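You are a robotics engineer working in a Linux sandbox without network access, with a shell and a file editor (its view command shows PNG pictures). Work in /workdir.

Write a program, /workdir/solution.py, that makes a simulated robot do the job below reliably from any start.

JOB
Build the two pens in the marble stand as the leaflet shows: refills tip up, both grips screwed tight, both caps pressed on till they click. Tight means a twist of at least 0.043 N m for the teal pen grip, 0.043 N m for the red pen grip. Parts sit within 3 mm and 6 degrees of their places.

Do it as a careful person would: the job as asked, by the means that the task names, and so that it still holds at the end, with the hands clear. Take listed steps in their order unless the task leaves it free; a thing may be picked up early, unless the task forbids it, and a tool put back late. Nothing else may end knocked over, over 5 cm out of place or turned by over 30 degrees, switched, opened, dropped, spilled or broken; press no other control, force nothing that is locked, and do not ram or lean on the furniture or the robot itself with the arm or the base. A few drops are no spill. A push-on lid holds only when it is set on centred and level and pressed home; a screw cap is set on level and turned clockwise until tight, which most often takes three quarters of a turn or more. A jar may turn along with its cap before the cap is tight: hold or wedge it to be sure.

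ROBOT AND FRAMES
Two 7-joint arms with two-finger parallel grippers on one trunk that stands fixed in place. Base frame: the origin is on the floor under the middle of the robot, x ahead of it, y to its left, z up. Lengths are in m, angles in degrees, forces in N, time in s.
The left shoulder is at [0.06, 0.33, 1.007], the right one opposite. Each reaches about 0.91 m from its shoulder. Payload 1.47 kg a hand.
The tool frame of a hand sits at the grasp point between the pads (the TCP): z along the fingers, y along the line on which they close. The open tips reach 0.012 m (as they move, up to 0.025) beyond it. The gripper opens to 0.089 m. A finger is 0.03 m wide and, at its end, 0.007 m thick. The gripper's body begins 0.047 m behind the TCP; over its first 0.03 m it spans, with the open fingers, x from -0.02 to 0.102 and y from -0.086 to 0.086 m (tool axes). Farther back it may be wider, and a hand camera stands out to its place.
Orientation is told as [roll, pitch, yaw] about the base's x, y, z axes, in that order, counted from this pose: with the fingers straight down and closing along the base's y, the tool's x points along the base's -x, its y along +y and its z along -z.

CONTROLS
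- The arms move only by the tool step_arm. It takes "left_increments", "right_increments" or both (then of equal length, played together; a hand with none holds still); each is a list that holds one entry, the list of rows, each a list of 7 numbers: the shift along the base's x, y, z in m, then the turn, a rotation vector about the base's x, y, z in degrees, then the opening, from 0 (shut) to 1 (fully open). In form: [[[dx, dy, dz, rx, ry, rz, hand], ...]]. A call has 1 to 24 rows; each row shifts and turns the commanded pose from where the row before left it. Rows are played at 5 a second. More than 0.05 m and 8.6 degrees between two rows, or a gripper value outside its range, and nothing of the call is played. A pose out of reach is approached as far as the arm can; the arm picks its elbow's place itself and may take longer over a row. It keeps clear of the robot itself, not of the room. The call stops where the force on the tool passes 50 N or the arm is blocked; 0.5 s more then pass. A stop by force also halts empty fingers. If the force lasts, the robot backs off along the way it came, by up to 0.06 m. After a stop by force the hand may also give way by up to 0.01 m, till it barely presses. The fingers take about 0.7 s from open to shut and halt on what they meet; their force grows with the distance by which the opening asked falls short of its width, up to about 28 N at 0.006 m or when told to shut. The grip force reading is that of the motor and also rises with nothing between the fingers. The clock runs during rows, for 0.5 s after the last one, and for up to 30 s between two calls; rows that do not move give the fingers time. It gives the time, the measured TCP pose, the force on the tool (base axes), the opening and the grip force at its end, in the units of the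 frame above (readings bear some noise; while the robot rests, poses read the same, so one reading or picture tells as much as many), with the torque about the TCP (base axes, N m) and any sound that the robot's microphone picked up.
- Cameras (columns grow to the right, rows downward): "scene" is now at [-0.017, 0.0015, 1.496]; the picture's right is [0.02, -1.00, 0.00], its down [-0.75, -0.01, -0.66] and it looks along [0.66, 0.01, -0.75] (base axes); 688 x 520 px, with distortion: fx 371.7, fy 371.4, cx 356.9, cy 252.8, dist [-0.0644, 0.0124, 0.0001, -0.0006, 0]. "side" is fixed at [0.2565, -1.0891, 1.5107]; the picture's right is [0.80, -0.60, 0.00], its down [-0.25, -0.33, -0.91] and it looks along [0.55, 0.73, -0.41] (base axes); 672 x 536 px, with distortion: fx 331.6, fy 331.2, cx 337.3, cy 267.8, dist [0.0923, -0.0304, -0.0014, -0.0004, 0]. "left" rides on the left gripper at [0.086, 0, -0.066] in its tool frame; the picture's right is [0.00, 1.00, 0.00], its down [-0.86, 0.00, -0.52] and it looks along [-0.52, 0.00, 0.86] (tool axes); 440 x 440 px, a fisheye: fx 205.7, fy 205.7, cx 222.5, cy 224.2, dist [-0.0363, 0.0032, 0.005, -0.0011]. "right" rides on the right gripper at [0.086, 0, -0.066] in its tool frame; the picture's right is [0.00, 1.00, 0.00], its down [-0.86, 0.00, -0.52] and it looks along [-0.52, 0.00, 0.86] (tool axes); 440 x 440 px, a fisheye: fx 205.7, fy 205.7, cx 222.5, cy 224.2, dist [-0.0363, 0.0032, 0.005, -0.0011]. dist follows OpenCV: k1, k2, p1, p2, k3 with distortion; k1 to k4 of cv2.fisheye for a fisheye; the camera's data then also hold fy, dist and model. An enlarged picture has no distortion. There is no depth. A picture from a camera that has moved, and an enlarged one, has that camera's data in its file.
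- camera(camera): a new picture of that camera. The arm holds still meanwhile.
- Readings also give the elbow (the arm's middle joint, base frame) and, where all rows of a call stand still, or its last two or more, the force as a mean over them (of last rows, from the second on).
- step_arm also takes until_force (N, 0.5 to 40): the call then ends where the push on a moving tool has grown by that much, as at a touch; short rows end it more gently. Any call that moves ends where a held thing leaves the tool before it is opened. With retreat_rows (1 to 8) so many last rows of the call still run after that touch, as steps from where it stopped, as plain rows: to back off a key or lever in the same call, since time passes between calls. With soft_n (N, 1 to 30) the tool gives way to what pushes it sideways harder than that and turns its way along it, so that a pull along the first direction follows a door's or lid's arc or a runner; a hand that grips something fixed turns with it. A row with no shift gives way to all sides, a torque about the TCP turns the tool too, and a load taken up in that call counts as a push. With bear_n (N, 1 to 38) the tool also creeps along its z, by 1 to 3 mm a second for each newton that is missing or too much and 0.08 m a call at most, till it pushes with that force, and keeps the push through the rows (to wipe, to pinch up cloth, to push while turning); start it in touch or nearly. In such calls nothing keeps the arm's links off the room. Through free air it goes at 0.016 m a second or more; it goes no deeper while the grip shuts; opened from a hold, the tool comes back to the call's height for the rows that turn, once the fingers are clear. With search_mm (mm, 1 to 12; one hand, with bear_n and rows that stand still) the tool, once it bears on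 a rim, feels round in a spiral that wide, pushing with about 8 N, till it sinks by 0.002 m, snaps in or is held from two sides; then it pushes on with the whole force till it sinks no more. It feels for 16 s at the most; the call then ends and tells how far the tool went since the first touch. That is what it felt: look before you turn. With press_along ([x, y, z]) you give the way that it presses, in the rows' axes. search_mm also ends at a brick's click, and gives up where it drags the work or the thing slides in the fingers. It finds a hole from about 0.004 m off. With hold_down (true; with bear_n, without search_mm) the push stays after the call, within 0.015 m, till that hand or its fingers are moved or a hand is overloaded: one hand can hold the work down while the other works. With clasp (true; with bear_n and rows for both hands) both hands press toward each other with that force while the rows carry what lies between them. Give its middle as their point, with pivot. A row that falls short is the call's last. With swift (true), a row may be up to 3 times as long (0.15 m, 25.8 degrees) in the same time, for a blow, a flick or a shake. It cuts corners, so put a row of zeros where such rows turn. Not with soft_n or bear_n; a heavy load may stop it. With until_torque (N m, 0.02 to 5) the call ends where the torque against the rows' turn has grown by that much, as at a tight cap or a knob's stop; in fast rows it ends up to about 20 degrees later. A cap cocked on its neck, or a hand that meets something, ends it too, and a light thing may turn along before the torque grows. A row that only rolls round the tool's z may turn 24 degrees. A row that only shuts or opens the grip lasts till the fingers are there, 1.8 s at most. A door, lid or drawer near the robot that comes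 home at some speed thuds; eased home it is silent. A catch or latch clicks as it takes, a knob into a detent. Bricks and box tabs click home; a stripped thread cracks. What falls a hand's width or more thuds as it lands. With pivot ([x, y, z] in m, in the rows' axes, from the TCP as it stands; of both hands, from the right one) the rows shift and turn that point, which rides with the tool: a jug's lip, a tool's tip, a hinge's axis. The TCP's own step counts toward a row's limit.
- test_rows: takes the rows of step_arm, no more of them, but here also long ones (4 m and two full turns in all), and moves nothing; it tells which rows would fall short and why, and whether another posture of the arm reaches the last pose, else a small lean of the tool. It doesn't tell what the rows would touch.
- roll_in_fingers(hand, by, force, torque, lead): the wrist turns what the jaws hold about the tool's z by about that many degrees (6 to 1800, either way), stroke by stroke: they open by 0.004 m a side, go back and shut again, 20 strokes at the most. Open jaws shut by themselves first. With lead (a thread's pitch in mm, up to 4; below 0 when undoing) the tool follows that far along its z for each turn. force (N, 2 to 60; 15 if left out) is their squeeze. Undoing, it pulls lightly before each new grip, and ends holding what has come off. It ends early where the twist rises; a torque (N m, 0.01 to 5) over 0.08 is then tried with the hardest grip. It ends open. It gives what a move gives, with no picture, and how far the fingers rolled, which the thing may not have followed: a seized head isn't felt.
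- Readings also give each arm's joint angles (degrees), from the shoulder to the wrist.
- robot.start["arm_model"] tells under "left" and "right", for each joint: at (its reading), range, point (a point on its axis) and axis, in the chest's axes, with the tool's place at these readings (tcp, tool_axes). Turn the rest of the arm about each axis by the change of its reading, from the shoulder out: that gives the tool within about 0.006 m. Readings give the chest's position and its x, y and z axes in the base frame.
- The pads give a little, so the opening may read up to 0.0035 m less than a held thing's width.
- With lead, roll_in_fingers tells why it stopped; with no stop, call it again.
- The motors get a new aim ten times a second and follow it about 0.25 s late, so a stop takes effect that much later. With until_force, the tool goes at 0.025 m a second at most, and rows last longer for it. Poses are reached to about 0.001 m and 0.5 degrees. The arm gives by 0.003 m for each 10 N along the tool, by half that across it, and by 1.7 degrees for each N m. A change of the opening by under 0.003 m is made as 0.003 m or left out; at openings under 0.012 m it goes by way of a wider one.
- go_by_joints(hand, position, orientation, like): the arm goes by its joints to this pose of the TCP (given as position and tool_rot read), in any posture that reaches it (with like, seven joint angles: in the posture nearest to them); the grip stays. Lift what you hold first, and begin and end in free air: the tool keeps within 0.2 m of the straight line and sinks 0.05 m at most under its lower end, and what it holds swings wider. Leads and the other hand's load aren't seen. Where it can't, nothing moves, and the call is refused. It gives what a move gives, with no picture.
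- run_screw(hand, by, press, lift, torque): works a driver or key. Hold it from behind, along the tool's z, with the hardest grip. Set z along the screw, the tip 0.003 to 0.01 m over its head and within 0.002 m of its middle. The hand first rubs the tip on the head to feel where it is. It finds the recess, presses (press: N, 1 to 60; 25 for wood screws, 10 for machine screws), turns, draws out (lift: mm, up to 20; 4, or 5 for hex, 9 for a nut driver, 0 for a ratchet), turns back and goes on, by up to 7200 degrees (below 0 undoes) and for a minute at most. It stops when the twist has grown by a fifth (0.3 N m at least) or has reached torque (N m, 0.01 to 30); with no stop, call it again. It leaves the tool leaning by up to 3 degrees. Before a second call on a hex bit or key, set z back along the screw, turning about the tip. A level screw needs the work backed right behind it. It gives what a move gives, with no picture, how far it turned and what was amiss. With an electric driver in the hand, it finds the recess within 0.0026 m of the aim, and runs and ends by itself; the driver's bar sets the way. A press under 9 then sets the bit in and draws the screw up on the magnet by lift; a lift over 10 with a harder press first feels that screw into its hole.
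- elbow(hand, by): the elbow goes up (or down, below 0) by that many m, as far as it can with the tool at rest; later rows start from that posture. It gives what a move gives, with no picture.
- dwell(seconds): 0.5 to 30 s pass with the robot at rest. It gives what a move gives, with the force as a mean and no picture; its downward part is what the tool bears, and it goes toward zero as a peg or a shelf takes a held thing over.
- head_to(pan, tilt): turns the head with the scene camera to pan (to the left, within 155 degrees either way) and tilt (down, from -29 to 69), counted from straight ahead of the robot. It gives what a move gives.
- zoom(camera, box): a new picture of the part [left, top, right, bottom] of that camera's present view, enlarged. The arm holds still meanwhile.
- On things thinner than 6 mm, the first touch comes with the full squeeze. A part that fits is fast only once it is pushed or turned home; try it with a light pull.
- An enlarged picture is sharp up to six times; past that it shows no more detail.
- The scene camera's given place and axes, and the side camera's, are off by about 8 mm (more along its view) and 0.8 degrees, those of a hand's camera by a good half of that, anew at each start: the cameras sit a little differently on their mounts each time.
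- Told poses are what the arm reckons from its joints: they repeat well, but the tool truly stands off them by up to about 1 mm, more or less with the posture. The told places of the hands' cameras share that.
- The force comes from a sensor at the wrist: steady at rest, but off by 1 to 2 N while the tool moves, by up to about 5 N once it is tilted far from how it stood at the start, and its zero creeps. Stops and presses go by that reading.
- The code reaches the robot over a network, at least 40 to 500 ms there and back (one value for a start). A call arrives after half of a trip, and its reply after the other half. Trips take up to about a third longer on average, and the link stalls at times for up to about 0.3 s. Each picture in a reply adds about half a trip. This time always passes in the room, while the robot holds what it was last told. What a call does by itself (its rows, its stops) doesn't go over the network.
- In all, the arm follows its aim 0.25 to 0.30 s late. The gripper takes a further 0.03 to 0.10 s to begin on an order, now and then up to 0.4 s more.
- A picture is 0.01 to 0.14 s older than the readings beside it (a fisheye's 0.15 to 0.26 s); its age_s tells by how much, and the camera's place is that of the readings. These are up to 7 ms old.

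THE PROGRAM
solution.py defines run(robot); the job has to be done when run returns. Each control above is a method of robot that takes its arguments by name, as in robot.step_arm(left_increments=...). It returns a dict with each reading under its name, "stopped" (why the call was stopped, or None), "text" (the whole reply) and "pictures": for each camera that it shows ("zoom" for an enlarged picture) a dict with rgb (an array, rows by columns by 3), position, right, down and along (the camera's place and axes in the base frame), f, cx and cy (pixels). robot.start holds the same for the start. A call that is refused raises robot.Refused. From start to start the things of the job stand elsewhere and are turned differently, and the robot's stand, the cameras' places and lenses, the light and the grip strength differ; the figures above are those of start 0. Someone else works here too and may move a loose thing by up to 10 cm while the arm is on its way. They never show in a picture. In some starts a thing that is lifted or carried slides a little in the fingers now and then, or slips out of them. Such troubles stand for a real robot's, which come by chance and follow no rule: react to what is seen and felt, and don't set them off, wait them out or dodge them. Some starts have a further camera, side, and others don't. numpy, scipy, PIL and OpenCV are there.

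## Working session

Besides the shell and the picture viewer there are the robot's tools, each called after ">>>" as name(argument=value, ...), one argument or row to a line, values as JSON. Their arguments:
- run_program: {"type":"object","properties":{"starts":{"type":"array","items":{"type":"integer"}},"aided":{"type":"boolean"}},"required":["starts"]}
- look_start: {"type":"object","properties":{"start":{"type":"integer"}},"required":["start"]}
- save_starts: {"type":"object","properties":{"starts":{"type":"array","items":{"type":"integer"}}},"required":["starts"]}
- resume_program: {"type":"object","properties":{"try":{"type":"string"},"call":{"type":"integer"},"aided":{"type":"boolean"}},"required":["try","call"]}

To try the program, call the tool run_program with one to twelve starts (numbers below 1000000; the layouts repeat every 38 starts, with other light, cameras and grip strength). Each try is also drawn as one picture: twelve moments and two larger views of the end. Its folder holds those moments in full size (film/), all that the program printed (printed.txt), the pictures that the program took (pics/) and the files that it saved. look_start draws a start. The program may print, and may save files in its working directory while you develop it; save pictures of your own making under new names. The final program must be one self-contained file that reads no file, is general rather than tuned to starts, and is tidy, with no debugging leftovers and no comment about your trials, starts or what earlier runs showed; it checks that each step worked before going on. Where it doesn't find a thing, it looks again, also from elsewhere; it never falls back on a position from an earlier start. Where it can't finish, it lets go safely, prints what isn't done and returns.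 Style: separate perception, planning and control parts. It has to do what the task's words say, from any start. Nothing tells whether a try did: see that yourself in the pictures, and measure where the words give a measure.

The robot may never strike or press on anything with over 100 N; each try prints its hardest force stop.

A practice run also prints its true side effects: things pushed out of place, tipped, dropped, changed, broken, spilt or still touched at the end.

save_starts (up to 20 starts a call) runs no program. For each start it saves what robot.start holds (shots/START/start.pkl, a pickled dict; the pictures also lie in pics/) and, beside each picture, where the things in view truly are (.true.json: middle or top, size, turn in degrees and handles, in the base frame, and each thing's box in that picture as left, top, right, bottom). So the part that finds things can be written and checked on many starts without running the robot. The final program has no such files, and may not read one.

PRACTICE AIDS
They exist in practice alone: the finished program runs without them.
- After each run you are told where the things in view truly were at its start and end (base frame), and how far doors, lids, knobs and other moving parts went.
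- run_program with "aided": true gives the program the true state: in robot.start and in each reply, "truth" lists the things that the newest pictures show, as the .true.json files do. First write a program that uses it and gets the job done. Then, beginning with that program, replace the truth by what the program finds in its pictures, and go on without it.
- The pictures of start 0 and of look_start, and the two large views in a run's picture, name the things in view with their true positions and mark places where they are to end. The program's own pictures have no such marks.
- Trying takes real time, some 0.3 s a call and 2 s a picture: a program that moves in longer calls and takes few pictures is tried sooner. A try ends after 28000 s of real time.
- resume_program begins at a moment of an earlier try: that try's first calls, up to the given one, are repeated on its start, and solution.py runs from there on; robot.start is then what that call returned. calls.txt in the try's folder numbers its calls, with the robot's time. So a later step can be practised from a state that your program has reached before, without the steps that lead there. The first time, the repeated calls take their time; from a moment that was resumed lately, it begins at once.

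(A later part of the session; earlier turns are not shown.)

```bash
cd /workdir; cat src/00_head.py src/10_geometry.py src/20_shapes.py src/25_world.py
```

```text
"""Builds two rollerball pens in the marble stand, following the leaflet.

Barrels, rings, refills, grips and caps are found with the hand cameras, which calibrate
themselves on the stand's sockets. The file runs from geometry through perception, planning
and control to the job itself. Lengths are in m and angles in degrees.
"""
import collections
import contextlib
import copy
import itertools
from dataclasses import dataclass, field, replace
from functools import cached_property, partial

import cv2
import numpy as np
from scipy.optimize import least_squares
from scipy.spatial.transform import Rotation


# ======================================================================================
# Geometry
# ======================================================================================

EX, EY, UP = np.eye(3)
SIDES = ('left', 'right')
COLOURS = ('teal', 'red')


class Trouble(Exception):
    """A step did not work out."""


def unit(v):
    v = np.asarray(v, float)
    return v / np.maximum(np.linalg.norm(v, axis=-1, keepdims=True), 1e-12)


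def ramp(values, low, high):
    return np.clip((values - low) / (high - low), 0, 1)


def cheapest(options):
    """Of (cost, ...) options the one with the least finite cost, or None."""
    return min((option for option in options if np.isfinite(option[0])), key=lambda option: option[0], default=None)


def turn(vector):
    """The rotation matrix (or matrices) of a rotation vector in degrees."""
    return Rotation.from_rotvec(np.asarray(vector, float), degrees=True).as_matrix()


def turn_vector(matrix):
    return Rotation.from_matrix(matrix).as_rotvec(degrees=True)


def wrap(angle, period=360.0):
    return (angle + period / 2) % period - period / 2


def heading(v):
    return float(np.degrees(np.arctan2(v[1], v[0])))


def level(angle):
    """The level unit vector with this heading."""
    return np.array([np.cos(np.radians(angle)), np.sin(np.radians(angle)), 0.0])


def angle_between(a, b):
    return float(np.degrees(np.arccos(np.clip(unit(a) @ unit(b), -1, 1))))


def swing(a, b):
    """The smallest rotation that takes direction a to direction b."""
    return turn(unit(np.cross(a, b)) * angle_between(a, b))


def apart(a, b):
    """The level distance between two points."""
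    return float(np.hypot(a[0] - b[0], a[1] - b[1]))


@dataclass(frozen=True)
class Pose:
    p: np.ndarray
    R: np.ndarray = field(default_factory=lambda: np.eye(3))

    def __matmul__(self, other):
        return Pose(self.p + self.R @ other.p, self.R @ other.R)

    def __call__(self, points):
        return np.asarray(points, float) @ self.R.T + self.p

    @property
    def inverse(self):
        return Pose(-self.R.T @ self.p, self.R.T)

    @property
    def axis(self):
        return self.R[:, 2]

    @property
    def stands(self):
        return self.axis[2] > 0.8

    @property
    def yaw(self):
        return heading(self.R[:, 0])

    def at(self, height):
        """The point so far along the z axis."""
        return self.p + height * self.axis

    def shifted(self, shift):
        return Pose(self.p + shift, self.R)

    def turned(self, rotation, about):
        return Pose(about + rotation @ (self.p - about), rotation @ self.R)

    def toward(self, other, share):
        rotation = turn(share * turn_vector(other.R @ self.R.T))
        return Pose(self.p + share * (other.p - self.p), rotation @ self.R)

    def gap(self, other):
        """Distance and angle to another pose."""
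        return (float(np.linalg.norm(other.p - self.p)),
                float(np.linalg.norm(turn_vector(other.R @ self.R.T))))

    def near(self, other, distance, angle):
        return all(np.array(self.gap(other)) <= (distance, angle))


def upright(point, yaw=0.0):
    return Pose(np.array(point, float), turn(UP * yaw))


def lying(point, axis):
    """A pose with its z axis along a direction, its y axis level and its x axis downward."""
    left = unit(np.cross(UP, axis))
    return Pose(np.array(point, float), np.array([np.cross(left, unit(axis)), left, unit(axis)]).T)


def tool_axes(azimuth, tilt):
    """Tool axes with the fingers leaning from straight down toward a heading, the camera on
    the upper side and the closing line level."""
    return turn(UP * azimuth) @ turn(-EY * tilt) @ np.diag([1.0, -1.0, -1.0])


TOLD_ZERO = np.diag([-1.0, 1.0, -1.0])


def axes_from_told(angles):
    return Rotation.from_euler('xyz', angles, degrees=True).as_matrix() @ TOLD_ZERO


def told_from_axes(axes):
    return Rotation.from_matrix(axes @ TOLD_ZERO.T).as_euler('xyz', degrees=True).tolist()

# ======================================================================================
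# Shapes of the things and of the gripper
# ======================================================================================

@dataclass(frozen=True)
class Band:
    """A slice of a thing along its z axis: a cone or tube, round or hexagonal."""
    z0: float
    z1: float
    r0: float
    r1: float
    bore: float = 0.0
    hexagonal: bool = False

    def contains(self, points):
        x, y, z = np.moveaxis(points, -1, 0)
        radius = np.hypot(x, y)
        outward = np.maximum(abs(y), 0.5 * abs(y) + 0.866 * abs(x)) if self.hexagonal else radius
        limit = self.r0 + (self.r1 - self.r0) * (z - self.z0) / (self.z1 - self.z0)
        return (z > self.z0) & (z < self.z1) & (outward < limit - 1e-4) & (radius >= self.bore)

    def skin(self, spacing=0.004):
        shares = np.linspace(0, 1, 2 + int((self.z1 - self.z0) / spacing))
        around = np.array([level(a) * (1.155 if self.hexagonal and a % 60 == 0 else 1) for a in range(0, 360, 30)])
        return np.vstack([(self.r0 + s * (self.r1 - self.r0)) * around + (self.z0 + s * (self.z1 - self.z0)) * UP
                          for s in shares])


@dataclass(frozen=True)
class Block:
    """A box between two corners."""
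    low: tuple
    high: tuple

    def contains(self, points):
        return np.all((points > np.array(self.low) + 2e-4) & (points < np.array(self.high) - 2e-4), axis=-1)

    def skin(self, spacing=0.005):
        x, y, z = (np.linspace(a, b, 2 + int((b - a) / spacing)) for a, b in zip(self.low, self.high))
        grid = np.stack(np.meshgrid(x, y, z, indexing='ij'), -1)
        inside = np.zeros(grid.shape[:3], bool)
        inside[1:-1, 1:-1, :-1] = True
        return grid[~inside]

    def outline(self):
        """The edges round the top."""
        (x0, y0, _), (x1, y1, z) = self.low, self.high
        return polygon([(x0, y0, z), (x1, y0, z), (x1, y1, z), (x0, y1, z)])

    def uprights(self):
        return tuple((np.r_[corner[:2], self.low[2]], corner) for corner, _ in self.outline())


@dataclass(frozen=True, eq=False)
class Shape:
    """A thing in its own frame. A part has its origin at its foot, and its z axis points to
    the end that is on top in the finished pen."""
    body: tuple
    circles: tuple = ()     # (radius, height[, x, y]) of round edges that show in a picture
    flanks: tuple = ()      # bands whose outline shows in a picture
    lines: tuple = ()       # (start, end) of straight edges that show in a picture
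    painted: tuple = ()     # (band, tint) of what is coloured; no tint stands for the pen's colour

    def contains(self, points):
        return np.any([piece.contains(points) for piece in self.body], axis=0)

    @cached_property
    def skin(self):
        """Points spread over the outside."""
        return np.vstack([piece.skin() for piece in self.body])

    @cached_property
    def length(self):
        return float(self.skin[:, 2].max())

    def edges(self, eye, spacing):
        """Points and tangents of the edges, as seen from an eye in the thing's frame."""
        points, tangents = [], []
        for radius, height, *middle in self.circles:
            a = np.linspace(0, 2 * np.pi, int(np.clip(2 * np.pi * radius / spacing, 12, 100)), False)
            points.append(np.c_[radius * np.cos(a), radius * np.sin(a), 0 * a] + [*(middle or (0, 0)), height])
            tangents.append(np.c_[-np.sin(a), np.cos(a), 0 * a])
        lines = list(self.lines)
        for band in self.flanks:
            slope = (band.r1 - band.r0) / (band.z1 - band.z0)
            cosine = (band.r0 + slope * (eye[2] - band.z0)) / max(np.hypot(*eye[:2]), 1e-9)
            if abs(cosine) < 1:
                for sign in (-1, 1):
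                    out = level(heading(eye) + sign * np.degrees(np.arccos(cosine)))
                    lines.append((band.r0 * out + band.z0 * UP, band.r1 * out + band.z1 * UP))
        for start, end in lines:
            seen_length = np.linalg.norm(np.cross(end - start, unit(eye - (start + end) / 2)))
            count = int(np.clip(seen_length / spacing, 2, 40))
            points.append(start + np.outer((np.arange(count) + 0.5) / count, end - start))
            tangents.append(np.tile(unit(end - start), (count, 1)))
        return np.vstack(points), np.vstack(tangents)

    def paint(self, eye, colour):
        """(tint, points that face the eye) for each coloured band."""
        return [(tint or colour, np.array([1.02 * band.r0 * level(heading(eye) + a) + z * UP for a in (-40, -20, 20, 40)
                                           for z in np.linspace(band.z0, band.z1, 9)[1:-1]]))
                for band, tint in self.painted]


def polygon(corners):
    corners = np.array(corners, float)
    return tuple(zip(corners, np.roll(corners, -1, axis=0)))


def hexagon(apothem, height):
    return polygon([apothem / 0.866 * level(60 * k) + height * UP for k in range(6)])


SHOULDER = 0.088            # height of a barrel's shoulder, on which the ring rests
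HEX_BODY = Band(0, SHOULDER, 0.0085, 0.0085, hexagonal=True)
NECK = Band(SHOULDER, 0.096, 0.0068, 0.0068, 0.0053)
NECK_RIMS = ((0.00533, NECK.z1), (0.00625, NECK.z1))
BARREL = Shape((HEX_BODY, NECK), NECK_RIMS, (NECK,),
               hexagon(0.0085, SHOULDER) + hexagon(0.0085, 0)
               + tuple((a, a + SHOULDER * UP) for a, _ in hexagon(0.0085, 0)), ((HEX_BODY, None),))
BARREL_TOP = Shape(BARREL.body, NECK_RIMS, (), hexagon(0.0085, SHOULDER))

RING_BAND = Band(0, 0.008, 0.0093, 0.0093, 0.0075)
RING = Shape((RING_BAND,), ((0.0093, 0.008), (0.0075, 0.008), (0.0093, 0.0)), (RING_BAND,))

REFILL_BANDS = (Band(0, 0.103, 0.003, 0.003), Band(0.103, 0.107, 0.003, 0.0012),
                Band(0.107, 0.123, 0.0012, 0.0012), Band(0.123, 0.126, 0.0012, 0.0005))
PLUG = Band(0, 0.0115, 0.003, 0.003)
REFILL = Shape(REFILL_BANDS, ((0.003, PLUG.z0), (0.003, PLUG.z1)), REFILL_BANDS, (), ((PLUG, 'blue'),))

GRIP_BANDS = (Band(0, 0.007, 0.005, 0.005), Band(0.007, 0.0085, 0.0083, 0.0076),
              Band(0.0085, 0.0285, 0.00595, 0.00595), Band(0.0285, 0.038, 0.00595, 0.00295))
GRIP = Shape(GRIP_BANDS, ((0.0082, 0.0079), (0.00755, 0.0085), (0.006, 0.0285), (0.0029, 0.038), (0.0018, 0.038)),
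             GRIP_BANDS[:1] + GRIP_BANDS[2:], (), ((GRIP_BANDS[2], None),))

CAP_BANDS = (Band(0, 0.044, 0.0085, 0.0085), Band(0.044, 0.0465, 0.0085, 0.0085), Band(0.0465, 0.048, 0.0085, 0.005))
CAP = Shape(CAP_BANDS, ((0.0085, 0.0), (0.0085, 0.044), (0.0085, 0.0465)), CAP_BANDS[:1], (),
            ((CAP_BANDS[0], None), (CAP_BANDS[1], 'gold')))
CLIP_BAR = Block((0.0085, -0.00175, 0.013), (0.0106, 0.00175, 0.0455))      # on the cap's +x side
CLIP = Shape(CAP_BANDS + (CLIP_BAR,), (), (), CLIP_BAR.outline() + CLIP_BAR.uprights()[1:3])

# The stand, rack, board and leaflet have their origins on the table and x toward their backs.
STAND_TOP = 0.040
SOCKET_FLOOR = 0.008
SOCKET_PLACES = {'teal': 0.045 * EY, 'red': -0.045 * EY}
COLLAR = 0.015
STAND_BLOCK = Block((-0.040, -0.085, 0), (0.040, 0.085, STAND_TOP))
STAND = Shape((STAND_BLOCK,), tuple((COLLAR, STAND_TOP, *p[:2]) for p in SOCKET_PLACES.values()), (),
              STAND_BLOCK.outline())
SOCKET = Shape((Band(-0.001, 0, COLLAR, COLLAR, COLLAR),), ((COLLAR, 0.0),), (), hexagon(0.0088, 0))

RACK_BLOCK = Block((-0.080, -0.048, 0), (0.080, 0.048, 0.028))
RACK = Shape((RACK_BLOCK,), (), (), RACK_BLOCK.outline())

PEG_TOPS = tuple((x, y, z) for x, z in ((-0.030, 0.015), (0.030, 0.024)) for y in (-0.026, 0.026))
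BOARD_BLOCK = Block((-0.055, -0.048, 0), (0.055, 0.048, 0.012))
BOARD = Shape((BOARD_BLOCK, *(Block((x - 0.005, y - 0.005, 0.012), (x + 0.005, y + 0.005, z)) for x, y, z in PEG_TOPS)),
              tuple((0.0055, z, x, y) for x, y, z in PEG_TOPS), (), BOARD_BLOCK.outline())

LEAFLET_TOP = np.array([0.13, 0, 0.265])    # the sheet leans back from its lower edge to here
LEAFLET_CORNERS = [-0.21 * EY + 0.6 * LEAFLET_TOP, -0.21 * EY, 0.21 * EY, 0.21 * EY + 0.6 * LEAFLET_TOP]
LEAFLET_SHEET = np.array([s * LEAFLET_TOP + y * EY
                          for s in np.linspace(0, 1, 21) for y in np.linspace(-0.21, 0.21, 36)])
LEAFLET = Shape((Block((0, -0.21, 0), (0.193, 0.21, 0.001)),), (), (), polygon(LEAFLET_CORNERS)[:3])

FULL_OPENING = 0.089
PAD_HALF_WIDTH = 0.016
CAMERA_MOUNT = Pose(np.array([0.086, 0, -0.066]),
                    np.array([[0, 1, 0], [-0.8562, 0, -0.5167], [-0.5167, 0, 0.8562]]).T)


def tip_reach(opening):
    """How far the finger tips stand beyond the TCP; the linkage swings them as they open."""
    return np.sqrt(0.055 ** 2 - (opening / 2 - 0.009) ** 2) - 0.030


def gripper_boxes(opening):
    """The hand as boxes (low corner, high corner) in the tool frame, mirrored in y."""
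    pad, tip = opening / 2, tip_reach(opening)
    knuckle = 0.062 + 0.27 * opening
    return np.array([
        [(-0.016, pad, tip - 0.010), (0.016, pad + 0.007, tip)],
        [(-0.016, pad, tip - 0.042), (0.016, pad + 0.013, tip - 0.010)],
        [(-0.014, pad + 0.002, -0.047), (0.014, pad + 0.022, tip - 0.042)],
        [(-0.014, pad + 0.002, -0.050), (0.014, knuckle - 0.012, tip - 0.052)],
        [(-0.014, 0.030, -0.085), (0.014, knuckle, tip - 0.062)],
        [(-0.020, 0, -0.062), (0.030, 0.052, -0.047)],
        [(-0.026, 0, -0.085), (0.034, 0.052, -0.062)],
        [(-0.038, 0, -0.160), (0.038, 0.052, -0.085)],
        [(-0.056, 0, -0.127), (-0.030, 0.019, -0.083)],
        [(0.030, 0, -0.130), (0.080, 0.010, -0.070)],
        [(0.068, 0, -0.098), (0.110, 0.020, -0.058)],
        [(-0.050, 0, -0.300), (0.050, 0.050, -0.160)]])


def box_distances(points, boxes):
    """Distances of tool-frame points from each of the mirrored boxes."""
    points = np.array(points, np.float32)
    points[..., 1] = abs(points[..., 1])
    low, high = boxes.astype(np.float32).transpose(1, 2, 0)
    gaps = [np.maximum(low[k] - points[..., k, None], points[..., k, None] - high[k]) for k in range(3)]
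    return np.sqrt(sum(np.maximum(gap, 0) ** 2 for gap in gaps))


def box_corners(boxes):
    return np.array([(x, side * y, z) for box in boxes for x in box[:, 0] for y in box[:, 1]
                     for z in box[:, 2] for side in (-1, 1)])


# ======================================================================================
# What is known of the parts and where things are
# ======================================================================================

@dataclass(frozen=True, eq=False)
class Kind:
    """One kind of pen part. Heights in the pen count from the socket's floor."""
    name: str
    shape: Shape
    widths: tuple           # least and most between the pads
    seat: float             # height of its foot in the finished pen
    entry: float            # height at which its foot meets the pen on the way down
    engaged: float          # with its foot lower than this it may be let go
    pad_limit: float        # the pads that bring it have to stay above this height
    standing_holds: tuple   # heights on the part for the pads' lowest corner, the best first
    lying_holds: tuple      # the same for the middle of the pads, when it lies
    coloured: bool = False
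    slot: tuple = ()        # x and z of its foot in the rack
    travel: float = 0.0     # how far above its seat it rests until it is screwed or pressed

    @property
    def radius(self):
        return self.widths[0] / 2


BARRELS = Kind('barrel', BARREL, (0.017, 0.0197), 0.0, 0.032, 0.014, 0.035, (0.067, 0.076, 0.052),
               (0.066, 0.054, 0.042), True, (0.055, 0.006))
RINGS = Kind('ring', RING, (0.0186, 0.019), SHOULDER, NECK.z1, 0.0925, 0.089, (0.0015,), (0.014,))
REFILLS = Kind('refill', REFILL, (0.006, 0.006), 0.005, NECK.z1, 0.060, 0.0975, (0.088, 0.075),
               (0.086, 0.072, 0.058), False, (0.0, 0.006))
GRIPS = Kind('grip', GRIP, (0.0115, 0.0122), 0.089, 0.131, 0.0945, 0.0975, (0.011,), (0.027, 0.031), True,
             (-0.055, 0.021), 0.003)
CAPS = Kind('cap', CAP, (0.017, 0.0192), 0.098, 0.131, 0.116, 0.0975, (0.016,),
            (0.026, 0.021, 0.031, 0.016, 0.036, 0.011, 0.040), True, (), 0.002)
KINDS = (BARRELS, RINGS, REFILLS, GRIPS, CAPS)      # in the leaflet's order
RACK_COLUMNS = (0.026, -0.026)


@dataclass(eq=False)
class Part:
    kind: Kind
    colour: str             # None for rings and refills, which suit either pen
    pose: Pose

    @property
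    def middle(self):
        return self.pose.at(self.kind.shape.length / 2)

    @property
    def stands(self):
        return self.pose.stands

    @property
    def skin(self):
        return self.pose(self.kind.shape.skin)


class Scene:
    """The poses of the things on the table; None for one that has not been seen."""

    def __init__(self):
        self.stand = self.leaflet = self.rack = self.board = None
        self.loose, self.in_hand = [], []
        self.pens = {colour: [] for colour in COLOURS}
        self.failed_grasps = []

    @property
    def table(self):
        return self.stand.p[2]

    def in_pen(self, colour, height):
        """The pose of a part whose foot is at this height in a pen."""
        return self.stand @ upright(SOCKET_PLACES[colour] + (SOCKET_FLOOR + height) * UP)

    def move_stand(self, pose):
        for part in itertools.chain(*self.pens.values()):
            part.pose = pose @ self.stand.inverse @ part.pose
        self.stand = pose

    def has(self, kind, colour):
        return any(part.kind is kind for part in self.pens[colour])

    def supply(self, kind, colour):
        return [part for part in self.loose if part.kind is kind and part.colour in (colour, None)]

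    def missing(self, kind, colour=None):
        """How many parts of a kind, or of that colour, are neither in a pen, nor in a hand, nor found."""
        pens = [colour] if colour else COLOURS
        found = [part for part in self.loose + self.in_hand if part.kind is kind and colour in (None, part.colour)]
        return sum(not self.has(kind, pen) for pen in pens) - len(found)

    def with_part(self, old, new):
        """A copy of the scene in which one loose part is another."""
        scene = copy.copy(self)
        scene.loose = [new if part is old else part for part in self.loose]
        return scene

    def fixtures(self):
        return [(shape, pose) for shape, pose in ((STAND, self.stand), (RACK, self.rack), (BOARD, self.board)) if pose]

    def solids(self, without=()):
        parts = self.loose + [part for pen in self.pens.values() for part in pen]
        return self.fixtures() + [(part.kind.shape, part.pose) for part in parts if part not in without]

    def leaflet_sheet(self):
        """Points on the leaflet; while it is unseen, wherever it may be behind the stand."""
        if self.leaflet:
            return self.leaflet(LEAFLET_SHEET)
        return self.stand(LEAFLET_SHEET + 0.06 * EX)

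    def obstacles(self, without=()):
        return np.vstack([pose(shape.skin) for shape, pose in self.solids(without)] + [self.leaflet_sheet()])

    def ceiling(self):
        """The height above which nothing but the leaflet stands, even with the next parts in the pens."""
        coming = KINDS[:1 + max(2, *map(len, self.pens.values()))]
        return max([pose(shape.skin)[:, 2].max() for shape, pose in self.solids()]
                   + [self.table + SOCKET_FLOOR + kind.seat + kind.travel + kind.shape.length for kind in coming])

    def support(self, point):
        """The height of what a thing at this place would rest on."""
        tops = [shape.body[0].high[2] for shape, pose in self.fixtures()
                if shape.body[0].contains(np.r_[pose.inverse(point)[:2], 0.005])]
        return self.table + max(tops, default=0.0)
```

```bash
cd /workdir; cat src/40_survey.py src/45_closeup.py src/50_kinematics.py
```

```text
# ======================================================================================
# Perception: finding things on the table
# ======================================================================================

PITCH = 0.001               # what a pixel of an overhead view covers on the table


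def overhead_view(tiles, low, high, table):
    """Joins pictures from one place into a white-balanced one that looks straight down."""
    eye = tiles[0].camera.p
    columns, rows = np.round((np.array(high) - low)[::-1] / PITCH).astype(int)
    view = View(np.zeros((rows, columns, 3)), (eye[2] - table) / PITCH, (np.array(high) - eye[:2])[::-1] / PITCH,
                Pose(eye, np.array([-EY, -EX, -UP]).T), tiles[0].tool, tiles[0].opening)
    ground = view.at_height(np.dstack(np.meshgrid(np.arange(columns), np.arange(rows))), table)
    total = np.zeros((rows, columns, 1), np.float32)
    for tile in tiles:
        pixels = tile.project(ground)
        inside = np.minimum(pixels - 1, tile.size - 2 - pixels).min(axis=2, keepdims=True)
        weight = (ramp(inside, 0, 30) ** 2 * (tile.f / 500) ** 4).astype(np.float32)
        rgb = sample(tile.rgb, pixels)
        shared = ((weight > 0) & (total > 0))[..., 0]
        if shared.sum() > 200:
            rgb *= np.median((view.rgb[shared] + 1) / (rgb[shared] + 1), axis=0)
        total += weight
        view.rgb += (rgb - view.rgb) * weight / np.maximum(total, 1e-12)
    colours = view.rgb[total[..., 0] > 0][::7]
    for _ in range(2):
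        greyish = np.ptp(colours, axis=1) / (colours.max(axis=1) + 1)
        gain = 130 / np.median(colours[greyish <= np.percentile(greyish, 60)], axis=0)
        colours, view.rgb = colours * gain, view.rgb * gain.astype(np.float32)
    return view


def peaks(scores, count, floor, spacing):
    """Pixels of the highest local maxima."""
    highest = cv2.dilate(scores, np.ones((spacing, spacing), np.uint8))
    rows, columns = np.nonzero((scores >= highest) & (scores > floor))
    return np.c_[columns, rows][np.argsort(-scores[rows, columns])[:count]]


def annulus(inner, outer):
    reach = np.arange(-int(outer) - 1, int(outer) + 2)
    radius = np.hypot(*np.meshgrid(reach, reach))
    kernel = ((radius >= inner) & (radius <= outer)).astype(np.float32)
    return kernel / kernel.sum()


def disc(width):
    return cv2.getStructuringElement(cv2.MORPH_ELLIPSE, (2 * int(width / 2 / PITCH) + 1,) * 2)


def cover(view, solids, grow=0.003):
    """Which pixels these (shape, pose)s fill."""
    mask = np.zeros(view.rgb.shape[:2], np.uint8)
    for shape, pose in solids:
        points = LEAFLET_SHEET if shape is LEAFLET else shape.skin
        cv2.fillConvexPoly(mask, cv2.convexHull(view.project(pose(points)).astype(np.int32)), 1)
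    return cv2.dilate(mask, disc(2 * grow)) > 0


def blobs(mask, least):
    """The pixels of each connected patch of at least so many, the largest first."""
    count, labels, stats, _ = cv2.connectedComponentsWithStats(mask.astype(np.uint8))
    order = [k for k in np.argsort(-stats[:, cv2.CC_STAT_AREA]) if k and stats[k, cv2.CC_STAT_AREA] >= least]
    return [np.argwhere(labels == k)[:, ::-1].astype(np.float32) for k in order[:8]]


def best_fit(fits, floor):
    return max((fit for fit in fits if fit.quality > floor), key=lambda fit: fit.quality, default=None)


def joint_quality(fits):
    """One rating for fits of the same thing in several views, of which the best counts most."""
    qualities = [fit.quality for fit in fits]
    return 0.7 * max(qualities) + 0.3 * np.mean(qualities)


def find_stand(views, table):
    """The stand's pose, from a teal and a red collar that lie the right way apart."""
    fits = []
    for view in views:
        scale = 1 / view.pixel_size(np.r_[view.camera.p[:2], table + STAND_TOP])
        collars = []
        for colour in COLOURS:
            inner, outer = (cv2.filter2D(view.tints[colour], -1, annulus(a * scale, b * scale))
                            for a, b in ((0.010, 0.014), (0.017, 0.021)))
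            collars.append(view.at_height(peaks(inner - outer, 3, 0.25, 15), table + STAND_TOP))
        for teal, red in itertools.product(*collars):
            if abs(apart(teal, red) - 0.090) < 0.012:
                guess = upright((teal + red) / 2 - STAND_TOP * UP, heading(teal - red) - 90)
                fits.append(fit_shape([view], STAND, guess, shifts(0.004) + [
                    along_sight(view, guess.p, 0.03, 0.03), Freedom(UP, 3, 5, guess.p)]))
    fit = best_fit(fits, 0.5)
    return fit and fit.pose


def find_leaflet(views, stand):
    """The leaflet that stands behind the stand."""
    guess = stand @ upright([0.085, 0.02, 0])
    fit = fit_shape(views, LEAFLET, guess, [Freedom(stand.R[:, 0], 0.04, 0.06), Freedom(stand.R[:, 1], 0.1, 0.15),
                                            Freedom(UP, 12, 20, guess.p)], [(STAND, stand)])
    return fit.pose if fit.quality > 0.5 else None


def find_slab(views, shape, table, solids):
    """A wooden rack or board, from a patch of wood of about its size."""
    block = shape.body[0]
    area = np.prod((np.array(block.high) - block.low)[:2]) / PITCH ** 2
    fits = []
    for view in views:
        wood = (view.tints['wood'] > 0.5) & (view.rgb.max(axis=2) > 130)
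        wood |= view.tints['teal'] + view.tints['red'] > 0.5
        wood = cv2.morphologyEx((wood & ~cover(view, solids)).astype(np.uint8), cv2.MORPH_CLOSE, disc(0.011))
        for pixels in blobs(cv2.morphologyEx(wood, cv2.MORPH_OPEN, disc(0.045)), 0.45 * area):
            middle, _, angle = cv2.minAreaRect(pixels)
            place = view.at_height(middle, table + block.high[2]) - block.high[2] * UP
            known = any(apart(place, fit.pose.p) < 0.02 and fit.quality > 0.7 for fit in fits)
            if len(pixels) < 1.8 * area and not known:
                for yaw in (wrap(-angle, 180), wrap(90 - angle, 180)):
                    fits.append(fit_shape(views, shape, upright(place, yaw),
                                          shifts(0.016, 0.03) + [Freedom(UP, 6, 12, place)], solids))
    fit = best_fit(fits, 0.6)
    return fit and fit.pose


def ring_places(view, hidden):
    """Pixels round which the edges run in a circle as wide as a ring."""
    gx, gy = view.slopes(1.0)
    radius = RING_BAND.r0 / PITCH
    scores = np.zeros(view.rgb.shape[:2], np.float32)
    for angle in range(0, 180, 15):
        normal = level(angle)[:2]
        merit = edge_merit(*steps_across(gx, gy, normal))
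        for reach in (-radius, radius, -0.78 * radius, 0.78 * radius):
            scores += cv2.warpAffine(merit, np.c_[np.eye(2), reach * normal], tuple(view.size)) / 48
    return peaks(scores * ~hidden, 4, 0.22, 13)


def colour_patches(view, colour, hidden, least):
    """The pixels of each patch of a colour."""
    mask = ((view.tints[colour] > 0.5) & ~hidden).astype(np.uint8)
    return blobs(cv2.morphologyEx(mask, cv2.MORPH_CLOSE, disc(0.007)), least)


def share_explained(view, patch, kind, pose):
    """How much of a patch of colour a part in this pose accounts for."""
    columns, rows = patch.T.astype(int)
    return cover(view, [(Shape(kind.shape.painted[0][:1]), pose)], 0.002)[rows, columns].mean()


def taken_up(scene, view):
    """The pixels of an overhead view that are off the table or show something known."""
    parts = [(shape, pose) for shape, pose in scene.solids() if shape not in (STAND, RACK, BOARD)]
    collars = [(SOCKET, scene.in_pen(colour, STAND_TOP - SOCKET_FLOOR)) for colour in COLOURS]
    return cover(view, parts + collars + ([(LEAFLET, scene.leaflet)] if scene.leaflet else []))


def resting(scene, kind, pose):
    """The pose, set on what the part rests on if it is about level with that, or has sunk into it."""
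    middle = pose.at(kind.shape.length / 2)
    if pose.stands:
        lift = scene.support(middle) - pose.p[2]
        return pose.shifted(lift * UP) if abs(lift) < 0.004 else pose
    lower_end = pose.at(0 if pose.axis[2] > 0 else kind.shape.length)
    lift, end_lift = (scene.support(point) + kind.radius - point[2] for point in (middle, lower_end))
    if abs(pose.axis[2]) < 0.13 and -0.005 < lift < 0.01:
        return pose.turned(swing(pose.axis, pose.axis * [1, 1, 0]), middle).shifted(lift * UP)
    return pose.shifted(end_lift * UP) if 0 < end_lift < 0.01 else pose


def fit_loose(views, kind, colour, guess, solids):
    """Fits a part in the first view, and then its height and slope in all views. Each view
    rates the fit by itself, as the cameras agree only to a millimetre."""
    middle = guess.at(kind.shape.length / 2)
    spin = [] if guess.stands and kind is not BARRELS else [Freedom(UP, 16, 20, middle)]
    pose = fit_shape(views[:1], kind.shape, guess, shifts(0.006, 0.01) + spin, solids, colour).pose
    middle = pose.at(kind.shape.length / 2)
    ray = unit(middle - views[0].camera.p)
    freedoms = shifts(0.001, 0.003) + [Freedom(ray, 0.014, 0.012)]
    if not guess.stands:
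        freedoms += [Freedom(UP, 0, 5, middle), Freedom(unit(np.cross(ray, pose.axis)), 20, 20, middle)]
    pose = fit_shape(views, kind.shape, pose, freedoms, solids, colour).pose
    return Fit(pose, joint_quality([fit_shape([view], kind.shape, pose, shifts(0.0015), solids) for view in views]), [])


def supports_at(scene, view, pixel):
    """The heights of all that a low thing which shows at this pixel may rest on."""
    place = view.at_height(pixel, scene.table + 0.015)
    return sorted({scene.support(place + 0.01 * level(angle)) for angle in range(0, 360, 90)})


def guesses_for(scene, kind, view, patch):
    """Yields ways in which a part may lie or stand so that its colour shows as this patch."""
    band, _ = kind.shape.painted[0]
    pixel, direction = patch.mean(axis=0), np.r_[np.linalg.eigh(np.cov(patch.T))[1][::-1, 1], 0]
    along, on_a_flat = (band.z0 + band.z1) / 2, upright(np.zeros(3), 90 if kind is BARRELS else 0)
    for support in supports_at(scene, view, pixel):
        for axis in (direction, -direction):
            yield lying(view.at_height(pixel, support + kind.radius) - along * axis, axis) @ on_a_flat
        yield upright(view.at_height(pixel, support + along) - along * UP)


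def convincing(kind, fit, tint):
    """Whether a fit will do. A ring has no colour to bear it out, and any straight edge is like a lying refill."""
    if kind is RINGS:
        return fit.quality > (0.78 if fit.pose.stands else 0.72)
    return fit.quality > 0.48 and tint > (0.55 if kind is REFILLS and not fit.pose.stands else 0.2)


def identify(scene, views, colour, candidates, explained):
    """The best of the (kind, guess) candidates as a Part, or None if none of them fits."""
    options = []
    for kind, guess in candidates:
        fit = fit_loose(views, kind, colour, guess, scene.solids())
        tint = tint_of(views, kind.shape, fit.pose, colour, scene.solids())
        if convincing(kind, fit, tint):
            part = Part(kind, colour if kind.coloured else None, resting(scene, kind, fit.pose))
            options.append((-fit.quality - 0.5 * tint - explained(kind, fit.pose), part))
    best = cheapest(options)


def find_racked(scene, views):
    """The parts that stand in the rack."""
    slots = [Part(kind, None, scene.rack @ upright([kind.slot[0], y, kind.slot[1]]))
             for kind in KINDS if kind.slot for y in RACK_COLUMNS]
    found = []
    for part in slots:
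        shape = part.kind.shape
        solids = scene.solids() + [(other.kind.shape, other.pose) for other in slots if other is not part]
        fits = [fit_shape([view], shape, part.pose, shifts(0.002, 0.003), solids) for view in views]
        tints = {colour: max(tint_of([view], shape, fit.pose, colour, solids) for view, fit in zip(views, fits))
                 for colour in COLOURS}
        colour = max(tints, key=tints.get) if part.kind.coloured else None
        if joint_quality(fits) > 0.6 and scene.missing(part.kind, colour) > 0:
            found.append(Part(part.kind, colour, part.pose))
    return found


def ring_guesses(scene, view):
    """Yields lists of ways in which a ring may lie flat, or else stand on its rim, at one place."""
    half = RING.length / 2
    for pixel in ring_places(view, taken_up(scene, view)):
        yield [upright(view.at_height(pixel, z + half) - half * UP) for z in supports_at(scene, view, pixel)]
    wooden = [(shape, pose) for shape, pose in scene.fixtures() if shape is not STAND]
    for patch in colour_patches(view, 'gold', taken_up(scene, view) | cover(view, wooden), 15):
        if np.ptp(patch, axis=0).max() < 0.028 / PITCH:
            pixel = patch.mean(axis=0)
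            middles = [view.at_height(pixel, z + RINGS.radius) for z in supports_at(scene, view, pixel)]
            axes = [level(heading(view.camera.p - middles[0]) + angle) for angle in range(-75, 90, 30)]
            yield [lying(middle - half * axis, axis) for middle in middles for axis in axes]


def refill_guesses(scene, view):
    """Yields lists of ways in which a refill may lie or stand with its blue plug at one place."""
    for patch in colour_patches(view, 'blue', taken_up(scene, view), 6):
        fits = []
        for guess in guesses_for(scene, REFILLS, view, patch):
            spin = [] if guess.stands else [Freedom(UP, 95, 1e4, guess.at(PLUG.z1 / 2))]
            fits.append(fit_shape([view], REFILL, guess, shifts(0.003) + spin, scene.solids()))
        yield [fit.pose for fit in sorted(fits, key=lambda fit: -fit.quality)[:2] if fit.quality > 0.4]


def find_loose(scene, view, close_up):
    """Adds the missing parts that an overhead view shows to the scene."""
    def add(colour, candidates, reach, explained=lambda kind, pose: 0):
        places = [guess.at(kind.shape.length / 2) for kind, guess in candidates]
        if places and all(apart(places[0], part.middle) > 0.01 for part in scene.loose):
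            part = identify(scene, close_up(places[0], reach), colour, candidates, explained)
            scene.loose += [part] if part else []

    for colour in COLOURS:
        for patch in colour_patches(view, colour, taken_up(scene, view), 60):
            kinds = [kind for kind in KINDS if kind.coloured and scene.missing(kind, colour) > 0]
            candidates = [(kind, guess) for kind in kinds for guess in guesses_for(scene, kind, view, patch)]
            longest = max((kind.shape.length for kind in kinds), default=0)
            add(colour, candidates, longest / 2 + 0.015, partial(share_explained, view, patch))
    for kind, colour, reach, places in ((RINGS, None, 0.024, ring_guesses), (REFILLS, 'blue', 0.075, refill_guesses)):
        for guesses in places(scene, view) if scene.missing(kind) > 0 else ():
            add(colour, [(kind, guess) for guess in guesses], reach)
            if scene.missing(kind) <= 0:
                break


def follow_stand(scene, views, close_up):
    """Notes where the stand is now, should it have been moved."""
    scene.loose, scene.rack, scene.board = [], None, None
    if max(fit_shape([view], STAND, scene.stand, shifts(0.002), scene.solids()).quality for view in views) > 0.5:
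        return
    stand = find_stand(views, scene.table)
    if not stand:
        raise Trouble('the stand was not found')
    scene.move_stand(upright([*stand.p[:2], scene.table], stand.yaw))
    scene.move_stand(fit_shape(close_up(stand.at(STAND_TOP), 0.09), STAND, scene.stand,
                               shifts(0.008) + [Freedom(UP, 2, 3, scene.stand.p)], scene.solids()).pose)


def survey(scene, views, close_up):
    """Finds the stand, leaflet, rack, board and loose parts anew in overhead views.

    close_up(place, reach) gives enlarged views of a place, the steepest first."""
    follow_stand(scene, views, close_up)
    scene.leaflet = find_leaflet(views, scene.stand)
    known = [(STAND, scene.stand)] + ([(LEAFLET, scene.leaflet)] if scene.leaflet else [])
    scene.rack = find_slab(views, RACK, scene.table, known)
    scene.board = find_slab(views, BOARD, scene.table, known + ([(RACK, scene.rack)] if scene.rack else []))
    if scene.rack:
        scene.loose += find_racked(scene, close_up(scene.rack.at(0.06), 0.09))
    for view in views:
        find_loose(scene, view, close_up)


# ======================================================================================
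# Perception: measuring from close by
# ======================================================================================

def find_sockets(view, stand):
    """Fits of both sockets in one view of a camera that may be a little off its told place."""
    freedoms = shifts(0.016) + [along_sight(view, stand.at(STAND_TOP), 0.02, 0.02), Freedom(UP, 0, 3, stand.p)]
    stand = fit_shape([view], STAND, stand, freedoms).pose
    guesses = [stand @ upright(SOCKET_PLACES[colour] + STAND_TOP * UP) for colour in COLOURS]
    return [fit_shape([view], SOCKET, guess, shifts(0.003, 0.008) + [along_sight(view, guess.p, 0.006, 0.02)])
            for guess in guesses]


def refind(view, scene, part, span):
    """The pose of a loose part that is about where it was last seen, or None."""
    kind, others = part.kind, scene.solids([part])
    shape = BARREL_TOP if kind is BARRELS and part.stands else kind.shape
    colour = None if part.stands else 'blue' if kind is REFILLS else part.colour

    def fit_at_height(guess):
        spin = [Freedom(UP, 6, 8, guess.at(shape.length / 2))] if kind is BARRELS or not part.stands else []
        return fit_shape([view], shape, guess, shifts(span) + [Freedom(UP, 0, 0.0004)] + spin, others, colour)

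    fit = fit_at_height(part.pose)
    if not part.stands:
        middle = fit.pose.at(shape.length / 2)
        leaning = fit_shape([view], shape, fit.pose, shifts(0.001, 0.003) + [
            along_sight(view, middle, 0.008, 0.006), Freedom(UP, 0, 5, middle),
            Freedom(unit(np.cross(UP, fit.pose.axis)), 24, 15, middle)], others, colour)
        if leaning.quality > fit.quality + 0.06 and not leaning.pose.near(fit.pose, 0.005, 5):
            fit = best_fit([fit, fit_at_height(resting(scene, kind, leaning.pose))], -1)
    coloured = part.stands or not part.colour or tint_of([view], shape, fit.pose, colour, others) > 0.15
    return fit.pose if fit.quality > 0.5 and coloured else None


def find_in_hand(views, kind, guess, solids):
    """The pose of a held, upright part, which may have slid or swung between the pads."""
    tool = views[0].tool
    across, forward = tool.R[:, 1], unit(np.cross(UP, tool.R[:, 1]))
    pivot = guess.at(guess.inverse(tool.at(0.012))[2])
    swinging = 2.0 if kind.shape.length > 0.04 else 0.5
    always = [Freedom(across, 0.0012, 0.001), Freedom(forward, 0, 0.5, pivot)]
    always += [Freedom(UP, 0, 2, pivot)] if kind is BARRELS else []
    colour = 'blue' if kind is REFILLS else None
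    firm, slid = (fit_shape(views, kind.shape, guess, always + freedoms, solids, colour) for freedoms in (
        [Freedom(forward, 0.0015, 0.002), Freedom(UP, 0, 0.0002), Freedom(across, swinging, swinging, pivot)],
        [Freedom(forward, 0.003, 0.002), Freedom(UP, 0.012, 0.006), Freedom(across, 8, 5, pivot)]))
    moved = not slid.pose.near(firm.pose, 0.0025, 2) and slid.quality > firm.quality + 0.09
    fit = slid if moved or firm.quality < 0.45 else firm
    return fit.pose if fit.quality > 0.45 else None


def find_pen(view, scene, colour, feature, solids):
    """Where a pen's axis passes through its socket, its barrel's top or its ring, or None."""
    height = {SOCKET: STAND_TOP - SOCKET_FLOOR, BARREL_TOP: 0.0, RING: RINGS.seat}[feature]
    guess = scene.in_pen(colour, height)
    own = [part for part in scene.pens[colour] if part.kind.shape.body == feature.body]
    freedoms = shifts(0.004) + [Freedom(UP, 0, 0.0003)]
    freedoms += [Freedom(UP, 4, 4, guess.p)] if feature is BARREL_TOP else []
    fit = fit_shape([view], feature, guess, freedoms, scene.solids(own) + list(solids))
    return fit.pose.p - height * UP if fit.quality > 0.45 else None


def find_top_part(view, scene, part):
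    """The foot of the top part of a pen, which leans as far as its socket lets it, or None."""
    fit = fit_shape([view], part.kind.shape, part.pose, shifts(0.004) + [Freedom(UP, 0, 0.0004)], scene.solids([part]))
    return fit.pose.p if fit.quality > 0.45 else None


def find_on_pen(view, scene, colour, kind):
    """How high the foot of a part stands in a pen, or None if it isn't seen there."""
    feature = {BARRELS: SOCKET, RINGS: BARREL_TOP, REFILLS: BARREL_TOP}.get(kind, RING)
    expected = scene.in_pen(colour, kind.seat)
    own = [part for part in scene.pens[colour] if part.kind is kind]
    floor = find_pen(view, scene, colour, feature, [] if own else [(kind.shape, expected)])
    if floor is None:
        return None
    guess = Pose(floor + (kind.seat + 0.003) * UP, expected.R)
    sideways = unit(np.cross(UP, guess.p - view.camera.p))
    freedoms = [Freedom(UP, 0.007, 0.02), Freedom(sideways, 0.001, 0.001)]
    freedoms += [Freedom(UP, 4, 4, guess.p)] if kind is BARRELS else []
    fit = fit_shape([view], kind.shape, guess, freedoms, scene.solids(own))
    return fit.pose.p[2] - floor[2] if fit.quality > 0.56 else None


def find_clip(view, cap, colour):
    """The heading of the clip of an upright cap; if none is seen, it is on the far side."""
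    toward_eye = heading(view.camera.p - cap.p)
    options = []
    for yaw in toward_eye + np.arange(-110, 111, 2):
        pose = upright(cap.p, yaw)
        points, normals = visible_edges(view, CLIP, pose, ())
        bar = pose([(CLIP_BAR.high[0], 0, z) for z in np.linspace(0.016, 0.040, 12)])
        tints = [sample(view.tints[tint], view.project(bar)).mean() for tint in (colour, 'wood')]
        if len(points) > 12:
            merit = edge_merit(*view.contrast(view.project(points), normals, 1.2)).mean()
            options.append((0.4 * tints[0] - 0.2 * tints[1] - merit, pose))
    cost, pose = cheapest(options)
    return fit_shape([view], CLIP, pose, [Freedom(UP, 0, 4, pose.p)]).pose.yaw if cost < -0.6 else toward_eye + 180


# ======================================================================================
# Planning: the arms' reach and postures
# ======================================================================================

@dataclass
class Posture:
    """How an arm stands for a tool pose when its elbow is up."""
    elbow: np.ndarray
    wrist: np.ndarray
    stretch: float          # from the shoulder to the wrist
    bend: float             # of the wrist, downward
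    twist: float            # of the forearm
    roll: float             # of the tool


class ArmModel:
    """The geometry of one arm, from the model that the robot tells."""

    def __init__(self, start, side):
        model = start['arm_model'][side]
        chest = Pose(np.array(start['chest position'], float), np.array(start['chest axes'], float).T)
        points = chest(model['point'])
        self.side = side
        self.shoulder, elbow, wrist = points[1], points[3], points[5]
        self.upper, self.fore = np.linalg.norm(elbow - self.shoulder), np.linalg.norm(wrist - elbow)
        self.crook = 90 - abs(angle_between(chest.R @ model['axis'][4], wrist - elbow) - 90)
        wrist = (chest @ Pose(np.array(model['tcp']), np.array(model['tool_axes']).T)).inverse(wrist)
        self.wrist_back, self.wrist_offset = -wrist[2], np.hypot(*wrist[:2])

    def spare_reach(self, tool):
        """By how much the arm is short of full stretch at a tool pose."""
        shoulder = tool.inverse(self.shoulder)
        stretch = np.hypot(shoulder[2] + self.wrist_back, np.hypot(*shoulder[:2]) - self.wrist_offset)
        return self.upper + self.fore - stretch

    def bearing(self, point):
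        return heading(point - self.shoulder)

    def within_reach(self, tool, spare=0.012):
        """The pose, drawn in toward the shoulder as far as needed."""
        for _ in range(4):
            tool = tool.shifted(min(self.spare_reach(tool) - spare, 0) * level(self.bearing(tool.p)))
        return tool

    def posture(self, tool):
        back = tool.at(-self.wrist_back)
        outward = level(self.bearing(tool.p))
        for _ in range(4):
            wrist = back - self.wrist_offset * outward
            stretch = np.linalg.norm(wrist - self.shoulder)
            along, across = (wrist - self.shoulder) / stretch, level(self.bearing(wrist) + 90)
            out = min((self.upper ** 2 - self.fore ** 2 + stretch ** 2) / (2 * stretch), self.upper)
            elbow = self.shoulder + out * along + np.sqrt(self.upper ** 2 - out ** 2) * np.cross(along, across)
            forearm = turn(across * self.crook) @ unit(wrist - elbow)
            hinge = unit(np.cross(forearm, tool.axis) + 1e-6 * across)
            sign = np.sign(hinge @ across)
            outward = sign * np.cross(tool.axis, hinge)
        return Posture(elbow, wrist, stretch, sign * angle_between(forearm, tool.axis),
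                       angle_between(sign * hinge, across), angle_between(outward, tool.R[:, 0]))

    def strain(self, tool):
        """How awkward a tool pose is for the arm: near 0 when easy, infinite when ruled out."""
        spare = self.spare_reach(tool)
        if spare < 0.006:
            return np.inf
        posture = self.posture(tool)
        if posture.stretch < 0.22 or posture.roll > 160 or posture.twist > 75:
            return np.inf
        return float(3 * ramp(-spare, -0.035, 0) ** 2 + 3 * ramp(-posture.stretch, -0.33, -0.22) ** 2
                     + 2 * ramp(-abs(posture.bend), -22, 0) + (posture.twist / 50) ** 2 + (posture.roll / 150) ** 2)
```

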